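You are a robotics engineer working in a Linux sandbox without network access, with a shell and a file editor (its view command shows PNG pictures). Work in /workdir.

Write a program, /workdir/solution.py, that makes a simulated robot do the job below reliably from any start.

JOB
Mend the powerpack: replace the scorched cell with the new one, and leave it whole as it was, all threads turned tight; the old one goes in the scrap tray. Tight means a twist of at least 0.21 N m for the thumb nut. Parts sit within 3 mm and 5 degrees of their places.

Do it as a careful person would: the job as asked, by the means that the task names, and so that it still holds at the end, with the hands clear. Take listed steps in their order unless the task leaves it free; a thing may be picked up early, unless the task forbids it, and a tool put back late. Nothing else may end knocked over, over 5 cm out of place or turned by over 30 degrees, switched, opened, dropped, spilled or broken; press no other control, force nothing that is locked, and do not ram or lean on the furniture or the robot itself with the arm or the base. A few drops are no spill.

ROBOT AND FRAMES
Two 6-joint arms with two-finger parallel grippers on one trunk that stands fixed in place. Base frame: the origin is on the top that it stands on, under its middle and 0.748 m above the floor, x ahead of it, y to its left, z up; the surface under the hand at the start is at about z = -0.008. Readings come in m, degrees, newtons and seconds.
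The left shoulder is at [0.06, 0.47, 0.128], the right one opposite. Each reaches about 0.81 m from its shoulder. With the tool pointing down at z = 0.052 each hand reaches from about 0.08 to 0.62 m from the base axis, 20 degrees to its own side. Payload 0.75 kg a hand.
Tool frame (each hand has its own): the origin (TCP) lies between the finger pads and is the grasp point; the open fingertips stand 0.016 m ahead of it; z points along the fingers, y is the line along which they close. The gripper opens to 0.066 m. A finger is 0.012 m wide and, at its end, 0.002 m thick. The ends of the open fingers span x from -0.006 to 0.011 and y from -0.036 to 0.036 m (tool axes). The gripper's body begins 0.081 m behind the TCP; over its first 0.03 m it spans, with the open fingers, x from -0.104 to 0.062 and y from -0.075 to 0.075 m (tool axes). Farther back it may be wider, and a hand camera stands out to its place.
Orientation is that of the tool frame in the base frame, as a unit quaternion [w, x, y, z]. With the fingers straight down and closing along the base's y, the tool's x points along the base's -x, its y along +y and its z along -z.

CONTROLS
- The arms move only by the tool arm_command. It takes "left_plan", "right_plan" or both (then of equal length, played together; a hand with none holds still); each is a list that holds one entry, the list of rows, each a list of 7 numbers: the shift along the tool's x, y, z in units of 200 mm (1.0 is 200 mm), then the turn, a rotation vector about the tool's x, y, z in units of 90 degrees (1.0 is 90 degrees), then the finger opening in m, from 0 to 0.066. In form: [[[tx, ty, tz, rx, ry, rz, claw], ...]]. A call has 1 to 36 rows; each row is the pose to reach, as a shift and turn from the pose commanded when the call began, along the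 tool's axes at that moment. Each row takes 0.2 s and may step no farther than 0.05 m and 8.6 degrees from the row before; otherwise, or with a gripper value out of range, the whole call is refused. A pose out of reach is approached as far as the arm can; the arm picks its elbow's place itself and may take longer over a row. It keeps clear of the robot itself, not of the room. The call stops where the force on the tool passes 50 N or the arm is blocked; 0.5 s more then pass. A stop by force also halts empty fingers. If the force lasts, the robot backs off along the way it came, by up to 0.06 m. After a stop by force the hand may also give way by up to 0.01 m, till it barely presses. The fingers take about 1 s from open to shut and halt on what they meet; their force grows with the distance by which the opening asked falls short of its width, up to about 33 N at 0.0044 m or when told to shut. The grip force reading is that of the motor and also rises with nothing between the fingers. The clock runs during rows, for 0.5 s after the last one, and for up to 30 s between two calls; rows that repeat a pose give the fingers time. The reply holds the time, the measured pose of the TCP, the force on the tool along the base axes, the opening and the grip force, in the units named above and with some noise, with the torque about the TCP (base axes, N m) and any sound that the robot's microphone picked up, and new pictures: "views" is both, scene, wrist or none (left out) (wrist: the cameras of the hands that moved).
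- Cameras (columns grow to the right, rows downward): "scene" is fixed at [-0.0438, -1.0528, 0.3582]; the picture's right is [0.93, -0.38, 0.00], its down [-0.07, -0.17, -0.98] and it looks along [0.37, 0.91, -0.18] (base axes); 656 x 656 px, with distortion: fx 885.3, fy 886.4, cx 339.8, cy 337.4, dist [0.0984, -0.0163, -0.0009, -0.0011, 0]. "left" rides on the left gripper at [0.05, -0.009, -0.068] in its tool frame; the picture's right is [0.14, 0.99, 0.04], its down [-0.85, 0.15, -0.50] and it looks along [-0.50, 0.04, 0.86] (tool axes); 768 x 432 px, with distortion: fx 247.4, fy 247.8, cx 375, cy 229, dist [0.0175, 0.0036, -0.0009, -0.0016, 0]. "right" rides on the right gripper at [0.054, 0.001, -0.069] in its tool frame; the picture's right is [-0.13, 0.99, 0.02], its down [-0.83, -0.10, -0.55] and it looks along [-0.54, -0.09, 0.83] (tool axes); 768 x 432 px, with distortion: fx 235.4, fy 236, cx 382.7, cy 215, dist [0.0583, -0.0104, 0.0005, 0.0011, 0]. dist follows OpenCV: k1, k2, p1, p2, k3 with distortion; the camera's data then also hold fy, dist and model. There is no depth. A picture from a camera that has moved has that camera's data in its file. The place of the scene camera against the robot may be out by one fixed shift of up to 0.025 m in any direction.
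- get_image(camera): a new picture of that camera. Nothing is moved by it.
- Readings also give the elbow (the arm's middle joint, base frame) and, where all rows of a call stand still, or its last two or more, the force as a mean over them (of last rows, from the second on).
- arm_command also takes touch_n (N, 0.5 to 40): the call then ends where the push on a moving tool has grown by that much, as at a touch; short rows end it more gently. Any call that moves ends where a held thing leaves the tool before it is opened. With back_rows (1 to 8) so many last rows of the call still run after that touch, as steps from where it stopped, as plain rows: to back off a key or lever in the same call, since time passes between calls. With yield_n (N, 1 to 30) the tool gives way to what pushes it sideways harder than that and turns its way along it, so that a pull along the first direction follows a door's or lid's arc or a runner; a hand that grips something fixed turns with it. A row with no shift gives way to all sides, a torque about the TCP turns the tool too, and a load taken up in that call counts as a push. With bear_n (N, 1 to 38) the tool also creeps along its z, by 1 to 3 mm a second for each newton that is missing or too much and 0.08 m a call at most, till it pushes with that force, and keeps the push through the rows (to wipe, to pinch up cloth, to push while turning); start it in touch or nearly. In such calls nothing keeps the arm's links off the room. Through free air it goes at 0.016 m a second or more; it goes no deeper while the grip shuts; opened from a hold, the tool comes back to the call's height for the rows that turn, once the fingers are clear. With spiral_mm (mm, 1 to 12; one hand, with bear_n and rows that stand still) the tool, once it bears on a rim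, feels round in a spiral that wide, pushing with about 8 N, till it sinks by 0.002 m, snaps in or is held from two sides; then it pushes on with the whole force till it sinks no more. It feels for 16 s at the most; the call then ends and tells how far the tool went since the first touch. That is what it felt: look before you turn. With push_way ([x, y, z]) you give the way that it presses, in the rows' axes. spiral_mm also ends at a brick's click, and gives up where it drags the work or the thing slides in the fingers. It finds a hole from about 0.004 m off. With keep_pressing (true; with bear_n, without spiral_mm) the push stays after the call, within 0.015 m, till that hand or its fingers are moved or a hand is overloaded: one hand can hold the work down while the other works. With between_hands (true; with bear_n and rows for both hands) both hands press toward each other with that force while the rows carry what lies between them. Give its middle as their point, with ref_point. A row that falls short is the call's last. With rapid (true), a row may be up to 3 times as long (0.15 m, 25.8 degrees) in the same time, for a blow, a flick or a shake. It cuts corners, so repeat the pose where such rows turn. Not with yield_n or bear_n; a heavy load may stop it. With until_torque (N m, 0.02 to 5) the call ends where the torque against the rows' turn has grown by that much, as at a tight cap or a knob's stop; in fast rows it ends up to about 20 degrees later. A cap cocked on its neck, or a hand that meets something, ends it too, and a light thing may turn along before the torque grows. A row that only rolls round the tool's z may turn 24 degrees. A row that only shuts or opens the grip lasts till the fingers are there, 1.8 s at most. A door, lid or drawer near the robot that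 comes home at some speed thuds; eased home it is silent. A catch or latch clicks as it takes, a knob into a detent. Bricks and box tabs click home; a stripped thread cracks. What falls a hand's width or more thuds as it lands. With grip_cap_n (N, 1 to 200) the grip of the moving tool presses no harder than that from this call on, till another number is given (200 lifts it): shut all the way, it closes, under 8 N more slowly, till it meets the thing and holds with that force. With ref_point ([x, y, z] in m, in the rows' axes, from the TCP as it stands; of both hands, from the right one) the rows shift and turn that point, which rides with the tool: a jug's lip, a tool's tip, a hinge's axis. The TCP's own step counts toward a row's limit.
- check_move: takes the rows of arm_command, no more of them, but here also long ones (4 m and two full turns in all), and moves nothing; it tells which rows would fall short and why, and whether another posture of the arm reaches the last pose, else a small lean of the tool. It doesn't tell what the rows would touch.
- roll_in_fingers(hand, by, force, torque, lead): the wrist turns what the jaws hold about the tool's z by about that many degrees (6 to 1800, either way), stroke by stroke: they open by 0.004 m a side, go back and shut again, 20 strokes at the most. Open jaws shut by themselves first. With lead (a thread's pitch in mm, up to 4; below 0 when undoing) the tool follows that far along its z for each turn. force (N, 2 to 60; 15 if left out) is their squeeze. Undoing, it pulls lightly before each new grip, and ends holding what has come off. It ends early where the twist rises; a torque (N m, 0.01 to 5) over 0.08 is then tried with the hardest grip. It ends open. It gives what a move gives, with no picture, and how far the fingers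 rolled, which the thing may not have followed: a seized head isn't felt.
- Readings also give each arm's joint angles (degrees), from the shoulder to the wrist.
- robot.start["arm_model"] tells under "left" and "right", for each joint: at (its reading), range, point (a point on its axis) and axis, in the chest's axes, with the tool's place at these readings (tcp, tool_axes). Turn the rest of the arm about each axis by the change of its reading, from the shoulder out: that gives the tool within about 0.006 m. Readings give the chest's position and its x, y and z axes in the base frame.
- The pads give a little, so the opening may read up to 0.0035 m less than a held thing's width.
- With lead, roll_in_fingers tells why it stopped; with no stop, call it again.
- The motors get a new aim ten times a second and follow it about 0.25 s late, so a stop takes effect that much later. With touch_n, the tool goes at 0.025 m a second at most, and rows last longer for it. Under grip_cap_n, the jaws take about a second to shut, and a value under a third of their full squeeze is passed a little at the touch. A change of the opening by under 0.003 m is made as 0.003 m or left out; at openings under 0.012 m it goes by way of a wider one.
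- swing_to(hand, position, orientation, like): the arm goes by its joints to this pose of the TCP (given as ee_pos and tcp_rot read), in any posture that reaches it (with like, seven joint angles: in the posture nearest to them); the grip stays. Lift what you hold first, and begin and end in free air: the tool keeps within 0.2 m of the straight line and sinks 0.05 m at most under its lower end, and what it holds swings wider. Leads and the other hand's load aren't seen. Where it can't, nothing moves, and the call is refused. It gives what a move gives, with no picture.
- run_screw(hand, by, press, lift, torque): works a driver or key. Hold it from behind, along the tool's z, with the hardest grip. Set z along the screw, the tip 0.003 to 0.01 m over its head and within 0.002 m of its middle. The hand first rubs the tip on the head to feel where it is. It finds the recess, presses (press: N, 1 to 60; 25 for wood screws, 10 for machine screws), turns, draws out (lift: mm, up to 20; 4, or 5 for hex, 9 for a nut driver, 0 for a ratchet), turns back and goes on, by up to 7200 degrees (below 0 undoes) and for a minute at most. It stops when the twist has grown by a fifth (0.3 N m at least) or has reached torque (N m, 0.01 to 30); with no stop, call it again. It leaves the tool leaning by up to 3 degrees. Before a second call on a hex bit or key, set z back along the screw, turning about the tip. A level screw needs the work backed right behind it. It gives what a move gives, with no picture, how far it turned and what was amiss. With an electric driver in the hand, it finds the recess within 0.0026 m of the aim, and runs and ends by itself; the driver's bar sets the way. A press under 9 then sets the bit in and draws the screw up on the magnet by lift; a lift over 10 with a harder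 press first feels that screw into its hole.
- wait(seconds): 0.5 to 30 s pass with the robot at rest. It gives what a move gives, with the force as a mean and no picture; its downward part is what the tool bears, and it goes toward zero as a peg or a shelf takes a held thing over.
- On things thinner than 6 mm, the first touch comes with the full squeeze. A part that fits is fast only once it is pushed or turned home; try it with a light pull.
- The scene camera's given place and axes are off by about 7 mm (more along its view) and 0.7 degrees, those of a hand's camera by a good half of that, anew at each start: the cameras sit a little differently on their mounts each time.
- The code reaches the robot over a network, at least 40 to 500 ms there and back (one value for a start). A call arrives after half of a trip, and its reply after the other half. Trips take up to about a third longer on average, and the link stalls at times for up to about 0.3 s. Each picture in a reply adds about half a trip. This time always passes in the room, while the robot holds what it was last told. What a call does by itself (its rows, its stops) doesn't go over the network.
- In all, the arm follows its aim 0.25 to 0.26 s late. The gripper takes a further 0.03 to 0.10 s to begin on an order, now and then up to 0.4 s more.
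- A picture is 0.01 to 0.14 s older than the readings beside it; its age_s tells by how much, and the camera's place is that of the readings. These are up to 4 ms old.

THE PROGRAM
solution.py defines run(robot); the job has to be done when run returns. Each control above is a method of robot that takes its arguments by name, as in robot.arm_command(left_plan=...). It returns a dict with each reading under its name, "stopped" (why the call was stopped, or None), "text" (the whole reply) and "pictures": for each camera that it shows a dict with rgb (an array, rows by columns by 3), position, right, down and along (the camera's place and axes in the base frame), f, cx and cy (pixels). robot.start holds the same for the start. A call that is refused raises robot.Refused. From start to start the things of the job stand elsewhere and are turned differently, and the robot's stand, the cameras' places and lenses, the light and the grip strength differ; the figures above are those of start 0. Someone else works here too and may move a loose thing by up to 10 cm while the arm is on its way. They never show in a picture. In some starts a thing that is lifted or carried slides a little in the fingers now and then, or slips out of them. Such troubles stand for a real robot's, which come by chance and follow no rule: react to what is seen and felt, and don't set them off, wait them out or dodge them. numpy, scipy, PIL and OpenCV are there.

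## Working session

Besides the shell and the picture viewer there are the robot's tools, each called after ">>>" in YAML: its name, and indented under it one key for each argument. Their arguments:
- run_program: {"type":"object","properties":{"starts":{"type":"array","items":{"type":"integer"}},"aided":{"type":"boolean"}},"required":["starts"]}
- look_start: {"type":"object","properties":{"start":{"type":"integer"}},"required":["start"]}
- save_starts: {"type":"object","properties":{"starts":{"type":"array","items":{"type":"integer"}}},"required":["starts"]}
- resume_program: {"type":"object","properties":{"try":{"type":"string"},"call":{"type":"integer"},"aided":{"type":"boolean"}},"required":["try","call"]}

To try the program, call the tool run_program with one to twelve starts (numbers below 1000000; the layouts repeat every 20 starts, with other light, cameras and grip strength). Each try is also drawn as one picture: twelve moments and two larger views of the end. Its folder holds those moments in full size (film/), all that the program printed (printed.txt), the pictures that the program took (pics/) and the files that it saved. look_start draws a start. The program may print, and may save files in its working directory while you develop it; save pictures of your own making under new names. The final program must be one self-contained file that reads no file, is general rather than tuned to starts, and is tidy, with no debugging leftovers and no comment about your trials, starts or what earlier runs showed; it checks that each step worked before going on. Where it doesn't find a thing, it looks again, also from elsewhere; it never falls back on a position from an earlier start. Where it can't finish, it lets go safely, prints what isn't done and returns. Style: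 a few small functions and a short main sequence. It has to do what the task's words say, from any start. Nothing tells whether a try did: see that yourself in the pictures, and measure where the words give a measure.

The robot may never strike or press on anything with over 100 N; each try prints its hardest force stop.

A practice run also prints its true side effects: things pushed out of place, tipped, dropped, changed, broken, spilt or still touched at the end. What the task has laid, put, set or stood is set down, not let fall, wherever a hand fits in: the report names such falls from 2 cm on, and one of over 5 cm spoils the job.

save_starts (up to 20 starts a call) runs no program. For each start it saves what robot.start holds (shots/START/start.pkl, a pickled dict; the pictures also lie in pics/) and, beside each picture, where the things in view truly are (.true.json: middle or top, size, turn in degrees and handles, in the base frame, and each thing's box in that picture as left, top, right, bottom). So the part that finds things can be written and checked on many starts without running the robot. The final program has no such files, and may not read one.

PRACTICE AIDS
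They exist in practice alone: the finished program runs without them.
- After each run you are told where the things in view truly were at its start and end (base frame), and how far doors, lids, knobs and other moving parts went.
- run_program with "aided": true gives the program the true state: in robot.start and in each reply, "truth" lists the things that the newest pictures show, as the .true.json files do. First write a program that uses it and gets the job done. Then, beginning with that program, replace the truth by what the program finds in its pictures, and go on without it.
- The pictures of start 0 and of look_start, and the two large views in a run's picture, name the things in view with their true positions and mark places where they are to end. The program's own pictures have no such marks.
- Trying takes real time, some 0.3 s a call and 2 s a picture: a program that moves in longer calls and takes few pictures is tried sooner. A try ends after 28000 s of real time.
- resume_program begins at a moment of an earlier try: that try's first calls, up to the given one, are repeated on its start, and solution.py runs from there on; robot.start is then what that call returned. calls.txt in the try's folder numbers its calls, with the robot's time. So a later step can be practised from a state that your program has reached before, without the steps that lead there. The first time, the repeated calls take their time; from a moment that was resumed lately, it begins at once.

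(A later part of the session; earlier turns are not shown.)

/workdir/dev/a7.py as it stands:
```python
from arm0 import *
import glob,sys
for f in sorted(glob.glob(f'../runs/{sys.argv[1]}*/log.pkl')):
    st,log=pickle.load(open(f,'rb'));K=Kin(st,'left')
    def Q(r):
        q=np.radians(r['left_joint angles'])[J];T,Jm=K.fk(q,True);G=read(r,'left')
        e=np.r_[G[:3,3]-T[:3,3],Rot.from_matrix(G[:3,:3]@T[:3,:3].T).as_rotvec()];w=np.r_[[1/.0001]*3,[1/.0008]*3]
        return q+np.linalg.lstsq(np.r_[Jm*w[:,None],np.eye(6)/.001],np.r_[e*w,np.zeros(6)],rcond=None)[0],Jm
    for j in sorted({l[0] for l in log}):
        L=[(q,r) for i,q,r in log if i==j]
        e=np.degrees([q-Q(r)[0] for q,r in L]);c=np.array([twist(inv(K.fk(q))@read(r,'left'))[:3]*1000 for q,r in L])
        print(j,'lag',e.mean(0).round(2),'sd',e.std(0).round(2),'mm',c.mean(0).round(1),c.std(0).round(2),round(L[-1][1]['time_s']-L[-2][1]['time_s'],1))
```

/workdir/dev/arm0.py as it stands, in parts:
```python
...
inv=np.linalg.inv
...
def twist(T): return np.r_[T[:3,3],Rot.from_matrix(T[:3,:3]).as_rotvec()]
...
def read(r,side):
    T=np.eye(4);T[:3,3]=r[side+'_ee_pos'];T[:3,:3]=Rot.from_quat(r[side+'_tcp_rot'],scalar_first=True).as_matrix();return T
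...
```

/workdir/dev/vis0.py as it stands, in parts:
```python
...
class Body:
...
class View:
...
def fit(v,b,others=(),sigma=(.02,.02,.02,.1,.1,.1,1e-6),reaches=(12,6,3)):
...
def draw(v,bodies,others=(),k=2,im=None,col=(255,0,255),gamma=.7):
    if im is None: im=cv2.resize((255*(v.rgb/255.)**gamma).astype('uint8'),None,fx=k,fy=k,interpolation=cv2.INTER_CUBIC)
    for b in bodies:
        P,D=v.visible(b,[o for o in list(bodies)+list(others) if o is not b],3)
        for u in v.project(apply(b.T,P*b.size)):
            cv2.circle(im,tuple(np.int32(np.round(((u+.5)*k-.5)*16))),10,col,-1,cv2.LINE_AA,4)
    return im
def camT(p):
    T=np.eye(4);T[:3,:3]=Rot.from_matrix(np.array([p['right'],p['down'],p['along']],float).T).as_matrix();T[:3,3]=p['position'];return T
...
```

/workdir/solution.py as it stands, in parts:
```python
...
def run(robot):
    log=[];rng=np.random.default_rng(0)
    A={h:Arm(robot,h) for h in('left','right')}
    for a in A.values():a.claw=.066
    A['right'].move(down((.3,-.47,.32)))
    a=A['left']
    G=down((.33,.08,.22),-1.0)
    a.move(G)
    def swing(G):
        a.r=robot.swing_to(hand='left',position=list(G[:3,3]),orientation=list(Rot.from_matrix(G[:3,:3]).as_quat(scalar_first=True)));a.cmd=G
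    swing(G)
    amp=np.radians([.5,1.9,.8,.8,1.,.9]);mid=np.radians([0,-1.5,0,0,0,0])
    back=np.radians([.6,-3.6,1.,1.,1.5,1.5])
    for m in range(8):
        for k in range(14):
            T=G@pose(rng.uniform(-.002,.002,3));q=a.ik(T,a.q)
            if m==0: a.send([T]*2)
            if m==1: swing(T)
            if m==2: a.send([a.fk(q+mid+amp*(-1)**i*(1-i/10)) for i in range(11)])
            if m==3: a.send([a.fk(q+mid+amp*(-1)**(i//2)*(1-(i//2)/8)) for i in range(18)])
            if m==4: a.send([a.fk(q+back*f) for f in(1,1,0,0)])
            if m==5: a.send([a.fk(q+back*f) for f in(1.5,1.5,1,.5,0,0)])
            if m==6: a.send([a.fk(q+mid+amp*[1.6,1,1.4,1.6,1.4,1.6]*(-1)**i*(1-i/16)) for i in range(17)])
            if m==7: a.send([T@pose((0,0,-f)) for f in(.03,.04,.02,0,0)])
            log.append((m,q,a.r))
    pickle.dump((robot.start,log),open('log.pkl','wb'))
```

>>> run_program:
  starts: [0,1]
  aided: true

```text
start 0: the program crashed; ended at 177 s after 88 calls; force stops 0; side effects: none; picture: runs/006_start0/film.png
truly, at the start (base frame, m): powerpack base middle [0.36, 0.121, 0.056], turned -78.0 degrees; cell middle [0.404, -0.053, 0.024], turned 66.0 degrees; pack hood middle [0.36, 0.121, 0.051], turned -78.0 degrees; carrying handle middle [0.36, 0.121, 0.118], turned -78.0 degrees; thumb nut middle [0.341, 0.207, 0.117], turned -78.0 degrees; thumb nut middle [0.379, 0.035, 0.117], turned -78.0 degrees; pack scrap top [0.503, -0.176, -0.005], turned -84.0 degrees; mug middle [0.134, -0.137, 0.039], turned 141.0 degrees; scrap tray middle [0.503, -0.176, 0.006], turned -84.0 degrees; leaflet middle [0.62, 0.21, 0.118], turned -72.0 degrees
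truly, at the end (base frame, m): powerpack base middle [0.36, 0.121, 0.056], turned -78.0 degrees; cell middle [0.404, -0.053, 0.024], turned 66.0 degrees; pack hood middle [0.36, 0.121, 0.051], turned -78.0 degrees; carrying handle middle [0.36, 0.121, 0.118], turned -78.0 degrees; thumb nut middle [0.341, 0.207, 0.117], turned -78.0 degrees; thumb nut middle [0.379, 0.035, 0.117], turned -78.0 degrees; pack scrap top [0.503, -0.176, -0.005], turned -84.0 degrees; mug middle [0.134, -0.137, 0.039], turned 141.0 degrees; leaflet middle [0.62, 0.21, 0.118], turned -72.0 degrees; scrap tray middle [0.503, -0.176, 0.006], turned -84.0 degrees
Traceback (most recent call last):
  File "solution.py", line 25, in run
    if m==6: a.send([a.fk(q+mid+amp*[1.6,1,1.4,1.6,1.4,1.6]*(-1)**i*(1-i/16)) for i in range(17)])
             ~~~~~~^^^^^^^^^^^^^^^^^^^^^^^^^^^^^^^^^^^^^^^^^^^^^^^^^^^^^^^^^^^^^^^^^^^^^^^^^^^^^^^
  File "/workdir/dev/arm0.py", line 51, in send
    s.r=s.robot.arm_command(**{s.side+'_plan':[rows]},**kk);s.cmd=part[-1]
        ~~~~~~~~~~~~~~~~~~~^^^^^^^^^^^^^^^^^^^^^^^^^^^^^^^^
Refused: row 2 steps farther than a row can; nothing moved

start 1: the program crashed; ended at 179 s after 88 calls; force stops 0; side effects: none; picture: runs/006_start1/film.png
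truly, at the start (base frame, m): powerpack base middle [0.177, 0.019, 0.059], turned -90.0 degrees; cell middle [0.354, -0.132, 0.026], turned -136.0 degrees; pack hood middle [0.177, 0.019, 0.053], turned -90.0 degrees; carrying handle middle [0.177, 0.019, 0.122], turned -90.0 degrees; thumb nut middle [0.176, 0.11, 0.123], turned -88.0 degrees; thumb nut middle [0.177, -0.072, 0.122], turned 115.0 degrees; pack scrap top [0.336, 0.028, -0.004], turned -36.0 degrees; scrap tray middle [0.336, 0.028, 0.006], turned -36.0 degrees; leaflet middle [0.562, 0.119, 0.135], turned -80.0 degrees; mug middle [0.096, -0.243, 0.04], turned 159.0 degrees
truly, at the end (base frame, m): powerpack base middle [0.177, 0.019, 0.059], turned -90.0 degrees; cell middle [0.354, -0.132, 0.026], turned -136.0 degrees; pack hood middle [0.177, 0.019, 0.053], turned -90.0 degrees; carrying handle middle [0.177, 0.019, 0.122], turned -90.0 degrees; thumb nut middle [0.176, 0.11, 0.123], turned -88.0 degrees; thumb nut middle [0.177, -0.072, 0.122], turned 115.0 degrees; pack scrap top [0.336, 0.028, -0.004], turned -36.0 degrees; scrap tray middle [0.336, 0.028, 0.006], turned -36.0 degrees; leaflet middle [0.562, 0.119, 0.135], turned -80.0 degrees; mug middle [0.096, -0.243, 0.04], turned 159.0 degrees
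Traceback (most recent call last):
  File "solution.py", line 25, in run
    if m==6: a.send([a.fk(q+mid+amp*[1.6,1,1.4,1.6,1.4,1.6]*(-1)**i*(1-i/16)) for i in range(17)])
             ~~~~~~^^^^^^^^^^^^^^^^^^^^^^^^^^^^^^^^^^^^^^^^^^^^^^^^^^^^^^^^^^^^^^^^^^^^^^^^^^^^^^^
  File "/workdir/dev/arm0.py", line 51, in send
    s.r=s.robot.arm_command(**{s.side+'_plan':[rows]},**kk);s.cmd=part[-1]
        ~~~~~~~~~~~~~~~~~~~^^^^^^^^^^^^^^^^^^^^^^^^^^^^^^^^
Refused: row 2 steps farther than a row can; nothing moved
```

```bash
cd /workdir/dev; python3 a7.py 006
```

```text
(no output)
```

```bash
cd /workdir && sed -i 's/\[1.6,1,1.4,1.6,1.4,1.6\]/[1.6,1.2,-1.6,1.6,1.6,1.6]/; s/^    pickle.dump/        pickle.dump/' solution.py
```

```text
(no output)
```

>>> run_program:
  starts: [0,1]
  aided: true

```text
start 0: the program ran to its end; ended at 256 s after 115 calls; force stops 0; side effects: none; picture: runs/007_start0/film.png
truly, at the start (base frame, m): powerpack base middle [0.36, 0.121, 0.056], turned -78.0 degrees; cell middle [0.404, -0.053, 0.024], turned 66.0 degrees; pack hood middle [0.36, 0.121, 0.051], turned -78.0 degrees; carrying handle middle [0.36, 0.121, 0.118], turned -78.0 degrees; thumb nut middle [0.341, 0.207, 0.117], turned -78.0 degrees; thumb nut middle [0.379, 0.035, 0.117], turned -78.0 degrees; pack scrap top [0.503, -0.176, -0.005], turned -84.0 degrees; mug middle [0.134, -0.137, 0.039], turned 141.0 degrees; scrap tray middle [0.503, -0.176, 0.006], turned -84.0 degrees; leaflet middle [0.62, 0.21, 0.118], turned -72.0 degrees
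truly, at the end (base frame, m): powerpack base middle [0.36, 0.121, 0.056], turned -78.0 degrees; cell middle [0.404, -0.053, 0.024], turned 66.0 degrees; pack hood middle [0.36, 0.121, 0.051], turned -78.0 degrees; carrying handle middle [0.36, 0.121, 0.118], turned -78.0 degrees; thumb nut middle [0.341, 0.207, 0.117], turned -78.0 degrees; thumb nut middle [0.379, 0.035, 0.117], turned -78.0 degrees; pack scrap top [0.503, -0.176, -0.005], turned -84.0 degrees; mug middle [0.134, -0.137, 0.039], turned 141.0 degrees; leaflet middle [0.62, 0.21, 0.118], turned -72.0 degrees; scrap tray middle [0.503, -0.176, 0.006], turned -84.0 degrees

start 1: the program ran to its end; ended at 258 s after 115 calls; force stops 0; side effects: none; picture: runs/007_start1/film.png
truly, at the start (base frame, m): powerpack base middle [0.177, 0.019, 0.059], turned -90.0 degrees; cell middle [0.354, -0.132, 0.026], turned -136.0 degrees; pack hood middle [0.177, 0.019, 0.053], turned -90.0 degrees; carrying handle middle [0.177, 0.019, 0.122], turned -90.0 degrees; thumb nut middle [0.176, 0.11, 0.123], turned -88.0 degrees; thumb nut middle [0.177, -0.072, 0.122], turned 115.0 degrees; pack scrap top [0.336, 0.028, -0.004], turned -36.0 degrees; scrap tray middle [0.336, 0.028, 0.006], turned -36.0 degrees; leaflet middle [0.562, 0.119, 0.135], turned -80.0 degrees; mug middle [0.096, -0.243, 0.04], turned 159.0 degrees
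truly, at the end (base frame, m): powerpack base middle [0.177, 0.019, 0.059], turned -90.0 degrees; cell middle [0.354, -0.132, 0.026], turned -136.0 degrees; pack hood middle [0.177, 0.019, 0.053], turned -90.0 degrees; carrying handle middle [0.177, 0.019, 0.122], turned -90.0 degrees; thumb nut middle [0.176, 0.11, 0.123], turned -88.0 degrees; thumb nut middle [0.177, -0.072, 0.122], turned 115.0 degrees; pack scrap top [0.336, 0.028, -0.004], turned -36.0 degrees; scrap tray middle [0.336, 0.028, 0.006], turned -36.0 degrees; leaflet middle [0.562, 0.119, 0.135], turned -80.0 degrees; mug middle [0.096, -0.243, 0.04], turned 159.0 degrees
```

```bash
cd /workdir/dev; python3 a7.py 007
```

```text
0 lag [ 0.07 -0.57 -0.6  -0.03  0.15  0.01] sd [0.1  0.3  0.36 0.02 0.2  0.11] mm [0.3 0.5 7.8] [1.15 0.86 1.91] 1.1
1 lag [ 0.1  -0.56 -0.48 -0.03  0.11  0.03] sd [0.12 0.26 0.39 0.02 0.18 0.13] mm [0.1 0.7 7.1] [0.91 1.04 1.31] 0.9
2 lag [-0.01 -0.01 -0.46  0.07  0.04 -0.06] sd [0.06 0.3  0.19 0.08 0.13 0.06] mm [1.2 0.1 2.5] [0.69 0.64 2.79] 2.8
3 lag [ 0.04  0.04 -0.29  0.05  0.03  0.16] sd [0.1  0.23 0.21 0.09 0.15 0.12] mm [0.8 0.5 1.2] [0.6  0.8  1.52] 4.2
4 lag [-0.08 -0.04 -0.94 -0.12 -0.   -0.15] sd [0.13 0.31 0.43 0.11 0.31 0.19] mm [ 2.5 -1.1  5.2] [0.77 0.96 1.22] 1.4
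5 lag [-0.06 -0.07 -0.97 -0.14 -0.07 -0.19] sd [0.1  0.24 0.36 0.15 0.23 0.09] mm [ 2.8 -1.1  5.6] [0.8  0.67 1.15] 1.7
6 lag [-0.01 -0.05 -0.36  0.05  0.02  0.01] sd [0.06 0.18 0.17 0.09 0.15 0.07] mm [0.9 0.1 2.2] [0.75 0.47 1.64] 4.0
7 lag [-0.01 -2.03  0.06  0.04 -0.21  0.01] sd [0.07 0.21 0.37 0.01 0.23 0.09] mm [-2.4  0.1 16.5] [0.37 0.64 2.55] 1.6
0 lag [ 0.01 -0.88 -0.12  0.09 -0.22  0.18] sd [0.11 0.34 0.39 0.02 0.25 0.1 ] mm [-0.2  0.4  7.9] [1.06 0.88 1.83] 1.0
1 lag [ 0.02 -0.95 -0.07  0.07 -0.28  0.22] sd [0.13 0.29 0.38 0.02 0.18 0.12] mm [-0.3  0.5  8.2] [0.93 1.08 1.59] 0.8
2 lag [ 0.03 -0.07 -0.33 -0.01 -0.02  0.09] sd [0.08 0.3  0.26 0.09 0.17 0.11] mm [0.9 0.2 2.3] [0.79 0.69 2.97] 2.8
3 lag [ 0.    0.19 -0.51 -0.07  0.07 -0.03] sd [0.12 0.33 0.38 0.11 0.21 0.14] mm [ 1.5 -0.3  1.1] [0.93 1.08 2.85] 4.3
4 lag [ 0.04 -0.16 -0.87 -0.28 -0.   -0.04] sd [0.11 0.29 0.41 0.12 0.32 0.14] mm [ 2.2 -0.7  5.8] [0.85 0.98 1.16] 1.5
5 lag [-0.13 -0.28 -0.7  -0.25 -0.14 -0.08] sd [0.16 0.17 0.32 0.12 0.31 0.16] mm [ 1.9 -2.   5.9] [0.76 1.12 1.1 ] 1.8
6 lag [-0.01  0.01 -0.19 -0.   -0.09  0.05] sd [0.08 0.17 0.28 0.11 0.15 0.12] mm [ 0.9 -0.1  0.9] [0.51 0.59 2.09] 4.1
7 lag [-0.05 -2.58  0.19 -0.02 -0.38  0.09] sd [0.07 0.15 0.38 0.02 0.23 0.07] mm [-2.9 -0.4 20.4] [0.72 0.61 1.4 ] 1.6
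```

```bash
cd /workdir/dev && cat > a8.py <<'EOF'
from shapefit import *
import pickle
from arm0 import *
def make(p,gap):
    E=[]
    F=np.array([(p['x0'],p['y0'],p['z0']),(p['x1'],p['y0'],p['z0']),(p['x2'],p['y2'],-25),(p['x0'],p['y3'],p['z0']),(p['x4'],p['y4'],-8)])
    for sg in(1,-1):
        Q=(F+(0,gap*500,0))*(1,sg,1)/1000
        for a,b in((0,1),(1,2),(3,4)):E.append(np.r_[Q[a],Q[b],1,0,0,1,0,0,1])
    return [(None,np.array(E))]
par=dict(x0=5,y0=0,z0=16,x1=-5,x2=-6,y2=2,y3=2,x4=13,y4=15)
obs=[]
for i in range(20):
    d=pickle.load(open(f'../shots/{i}/start.pkl','rb'))
    for h in('left','right'):
        p=d['pictures'][h];obs.append((View(p,camT(p)),read(d,h)))
sig=np.array([.0023]*3+[.003]*3+[1e-6])
names=list(par)
for it in range(14):
    A=np.eye(len(names))*.05;g=np.zeros(len(names));sc=[];X=[];B=[]
    for v,T in obs:
        b=Body(make(par,.066),T.copy());s,H=fit(v,b,sigma=sig,reaches=(20,12,8) if it<6 else (16,10,5,3));sc.append(s);B.append(b)
        P,D,n,at,w,r,G=b.last;w=w*(.3 if it<6 else 2)
        x=twist(inv(T)@b.T);X.append(x)
        Jp=np.c_[G,np.cross(P,G)];Js=[]
        for k in names:
            E=Body(make({**par,k:par[k]+.01},.066),T).edges[b.k]
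            Js.append((((E[:,:3]+(E[:,3:6]-E[:,:3])*b.fr[:,None])-P)*G).sum(1)/.01)
        Js=np.array(Js).T;Pi=np.diag(1/sig[:6]**2)
        Hp=Jp.T@(Jp*w[:,None])+Pi;C=Js.T@(Jp*w[:,None])
        A+=Js.T@(Js*w[:,None])-C@np.linalg.solve(Hp,C.T);g+=Js.T@(w*r)-C@np.linalg.solve(Hp,Jp.T@(w*r)-Pi@x)
    for k,x in zip(names,np.linalg.solve(A,g)):par[k]+=x
    if it%4==1:print(np.mean(sc).round(3),np.min(sc).round(2),{k:round(float(x),2) for k,x in par.items()})
print(np.mean(X,0)*1000,np.std(X,0)*1000,np.sqrt(np.diag(inv(A))));print(np.array(X[:4])*1000)
ims=[draw(obs[k][0],[B[k]])[250:700,400:1170] for k in(0,3,8,11)]
cv2.imwrite('/tmp/a.png',np.vstack([np.hstack(ims[k:k+2]) for k in range(0,4,2)])[:,:,::-1])
EOF
python3 a8.py
```

```text
0.558 0.18 {'x0': 12.22, 'y0': -3.04, 'z0': 7.07, 'x1': 4.07, 'x2': -3.37, 'y2': -1.17, 'y3': 1.02, 'x4': 16.2, 'y4': 4.94}
0.888 0.41 {'x0': 20.08, 'y0': -8.3, 'z0': -6.36, 'x1': 12.71, 'x2': 5.94, 'y2': -6.44, 'y3': -7.28, 'x4': 20.23, 'y4': -5.91}
0.814 0.23 {'x0': 24.02, 'y0': -11.34, 'z0': -14.0, 'x1': 17.49, 'x2': 13.57, 'y2': -10.29, 'y3': -11.24, 'x4': 21.33, 'y4': -8.9}
0.774 0.01 {'x0': 26.06, 'y0': -13.08, 'z0': -18.59, 'x1': 20.12, 'x2': 17.84, 'y2': -12.48, 'y3': -12.57, 'x4': 21.16, 'y4': -8.84}
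[ 0.0417  0.2705 -0.0137 -0.0064 -0.0061  0.0268] [1.4555 1.3348 1.5414 0.242  0.0645 0.3795] [0.9994 0.7808 2.0159 1.2158 1.9163 0.9753 0.8108 0.4239 0.27  ]
[[ 0.8133 -3.3463  1.3957  0.0697 -0.0647 -0.3397]
 [ 0.6428 -1.8144 -0.6202  0.1459  0.0147 -0.2597]
 [-2.3404  0.92    2.9223 -0.5439 -0.0228  0.8775]
 [ 2.4833  1.3979  0.1421 -0.2451 -0.0656  0.4324]]
```

View /tmp/a.png

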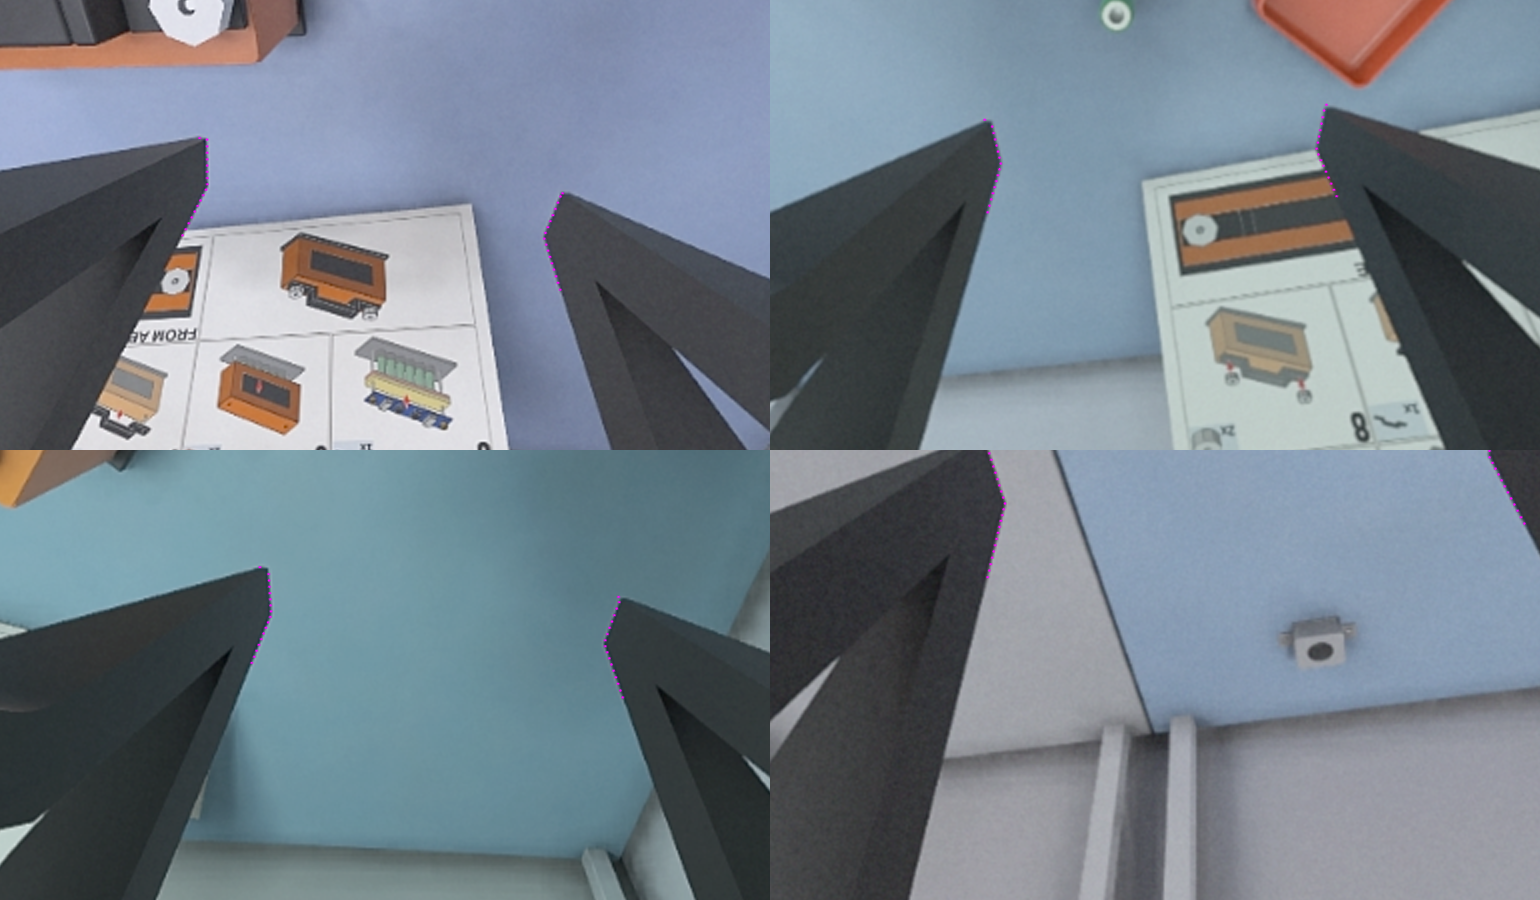

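```bash
cd /workdir/dev && sed -i "s/^names=list(par)/names=[k for k in par if k not in('y0','y4','y2')];par.update(y2=1.5,y4=11.5,x4=16,y3=1)/" a8.py && python3 a8.py && sed -i "s/('y0','y4','y2')/('y0',)/" a8.py && python3 a8.py
```

```text
0.556 0.27 {'x0': 7.06, 'y0': 0.0, 'z0': 14.73, 'x1': -0.36, 'x2': -8.9, 'y2': 1.5, 'y3': 6.04, 'x4': 15.69, 'y4': 11.5}
0.881 0.3 {'x0': 10.25, 'y0': 0.0, 'z0': 14.59, 'x1': 0.04, 'x2': -9.59, 'y2': 1.5, 'y3': 0.34, 'x4': 14.4, 'y4': 11.5}
0.783 0.28 {'x0': 10.33, 'y0': 0.0, 'z0': 15.57, 'x1': 0.05, 'x2': -9.64, 'y2': 1.5, 'y3': 0.16, 'x4': 14.79, 'y4': 11.5}
0.785 0.27 {'x0': 10.34, 'y0': 0.0, 'z0': 15.45, 'x1': 0.1, 'x2': -9.56, 'y2': 1.5, 'y3': 0.27, 'x4': 14.8, 'y4': 11.5}
[-0.0025  0.1512 -0.5379  0.3046  0.0067 -0.375 ] [2.2384 1.7275 2.8032 1.8816 0.4918 2.1409] [0.3814 0.3443 0.3606 0.3655 0.3945 0.3779]
[[ 1.779  -0.1859  0.4808 -1.5262  0.3661 -0.7265]
 [-1.7049 -3.1287 -2.2639  2.3662 -0.3091 -1.5841]
 [-2.9695  0.7457  2.2684 -2.39   -0.5514  4.2687]
 [ 0.9241  2.8359  0.7612 -2.4542  0.0316  1.2586]]
0.575 0.29 {'x0': 7.22, 'y0': 0.0, 'z0': 14.72, 'x1': -0.3, 'x2': -9.4, 'y2': 1.88, 'y3': 6.55, 'x4': 16.0, 'y4': 10.1}
0.89 0.33 {'x0': 9.88, 'y0': 0.0, 'z0': 14.37, 'x1': 0.09, 'x2': -13.58, 'y2': 3.65, 'y3': 1.68, 'x4': 14.52, 'y4': 11.08}
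0.839 0.26 {'x0': 10.22, 'y0': 0.0, 'z0': 14.29, 'x1': 0.22, 'x2': -13.27, 'y2': 3.57, 'y3': 1.08, 'x4': 14.78, 'y4': 10.68}
0.839 0.26 {'x0': 10.22, 'y0': 0.0, 'z0': 14.29, 'x1': 0.22, 'x2': -13.27, 'y2': 3.57, 'y3': 1.08, 'x4': 14.78, 'y4': 10.68}
[ 0.0015  0.2698 -0.0177  0.2514  0.004  -0.301 ] [2.2476 1.815  3.1107 1.4584 0.4016 2.1419] [0.3826 0.3707 0.3604 0.475  0.1512 0.4086 0.3894 0.4313]
[[ 1.6972  0.0202  1.6036  0.338   0.3205 -0.4913]
 [-1.9189 -3.2148 -0.9454  1.7054 -0.1472 -1.668 ]
 [-3.1205  0.7369  3.4842 -2.4992 -0.3402  4.0573]
 [ 0.7182  2.9396  2.0867 -1.7032  0.1356  1.5052]]
```

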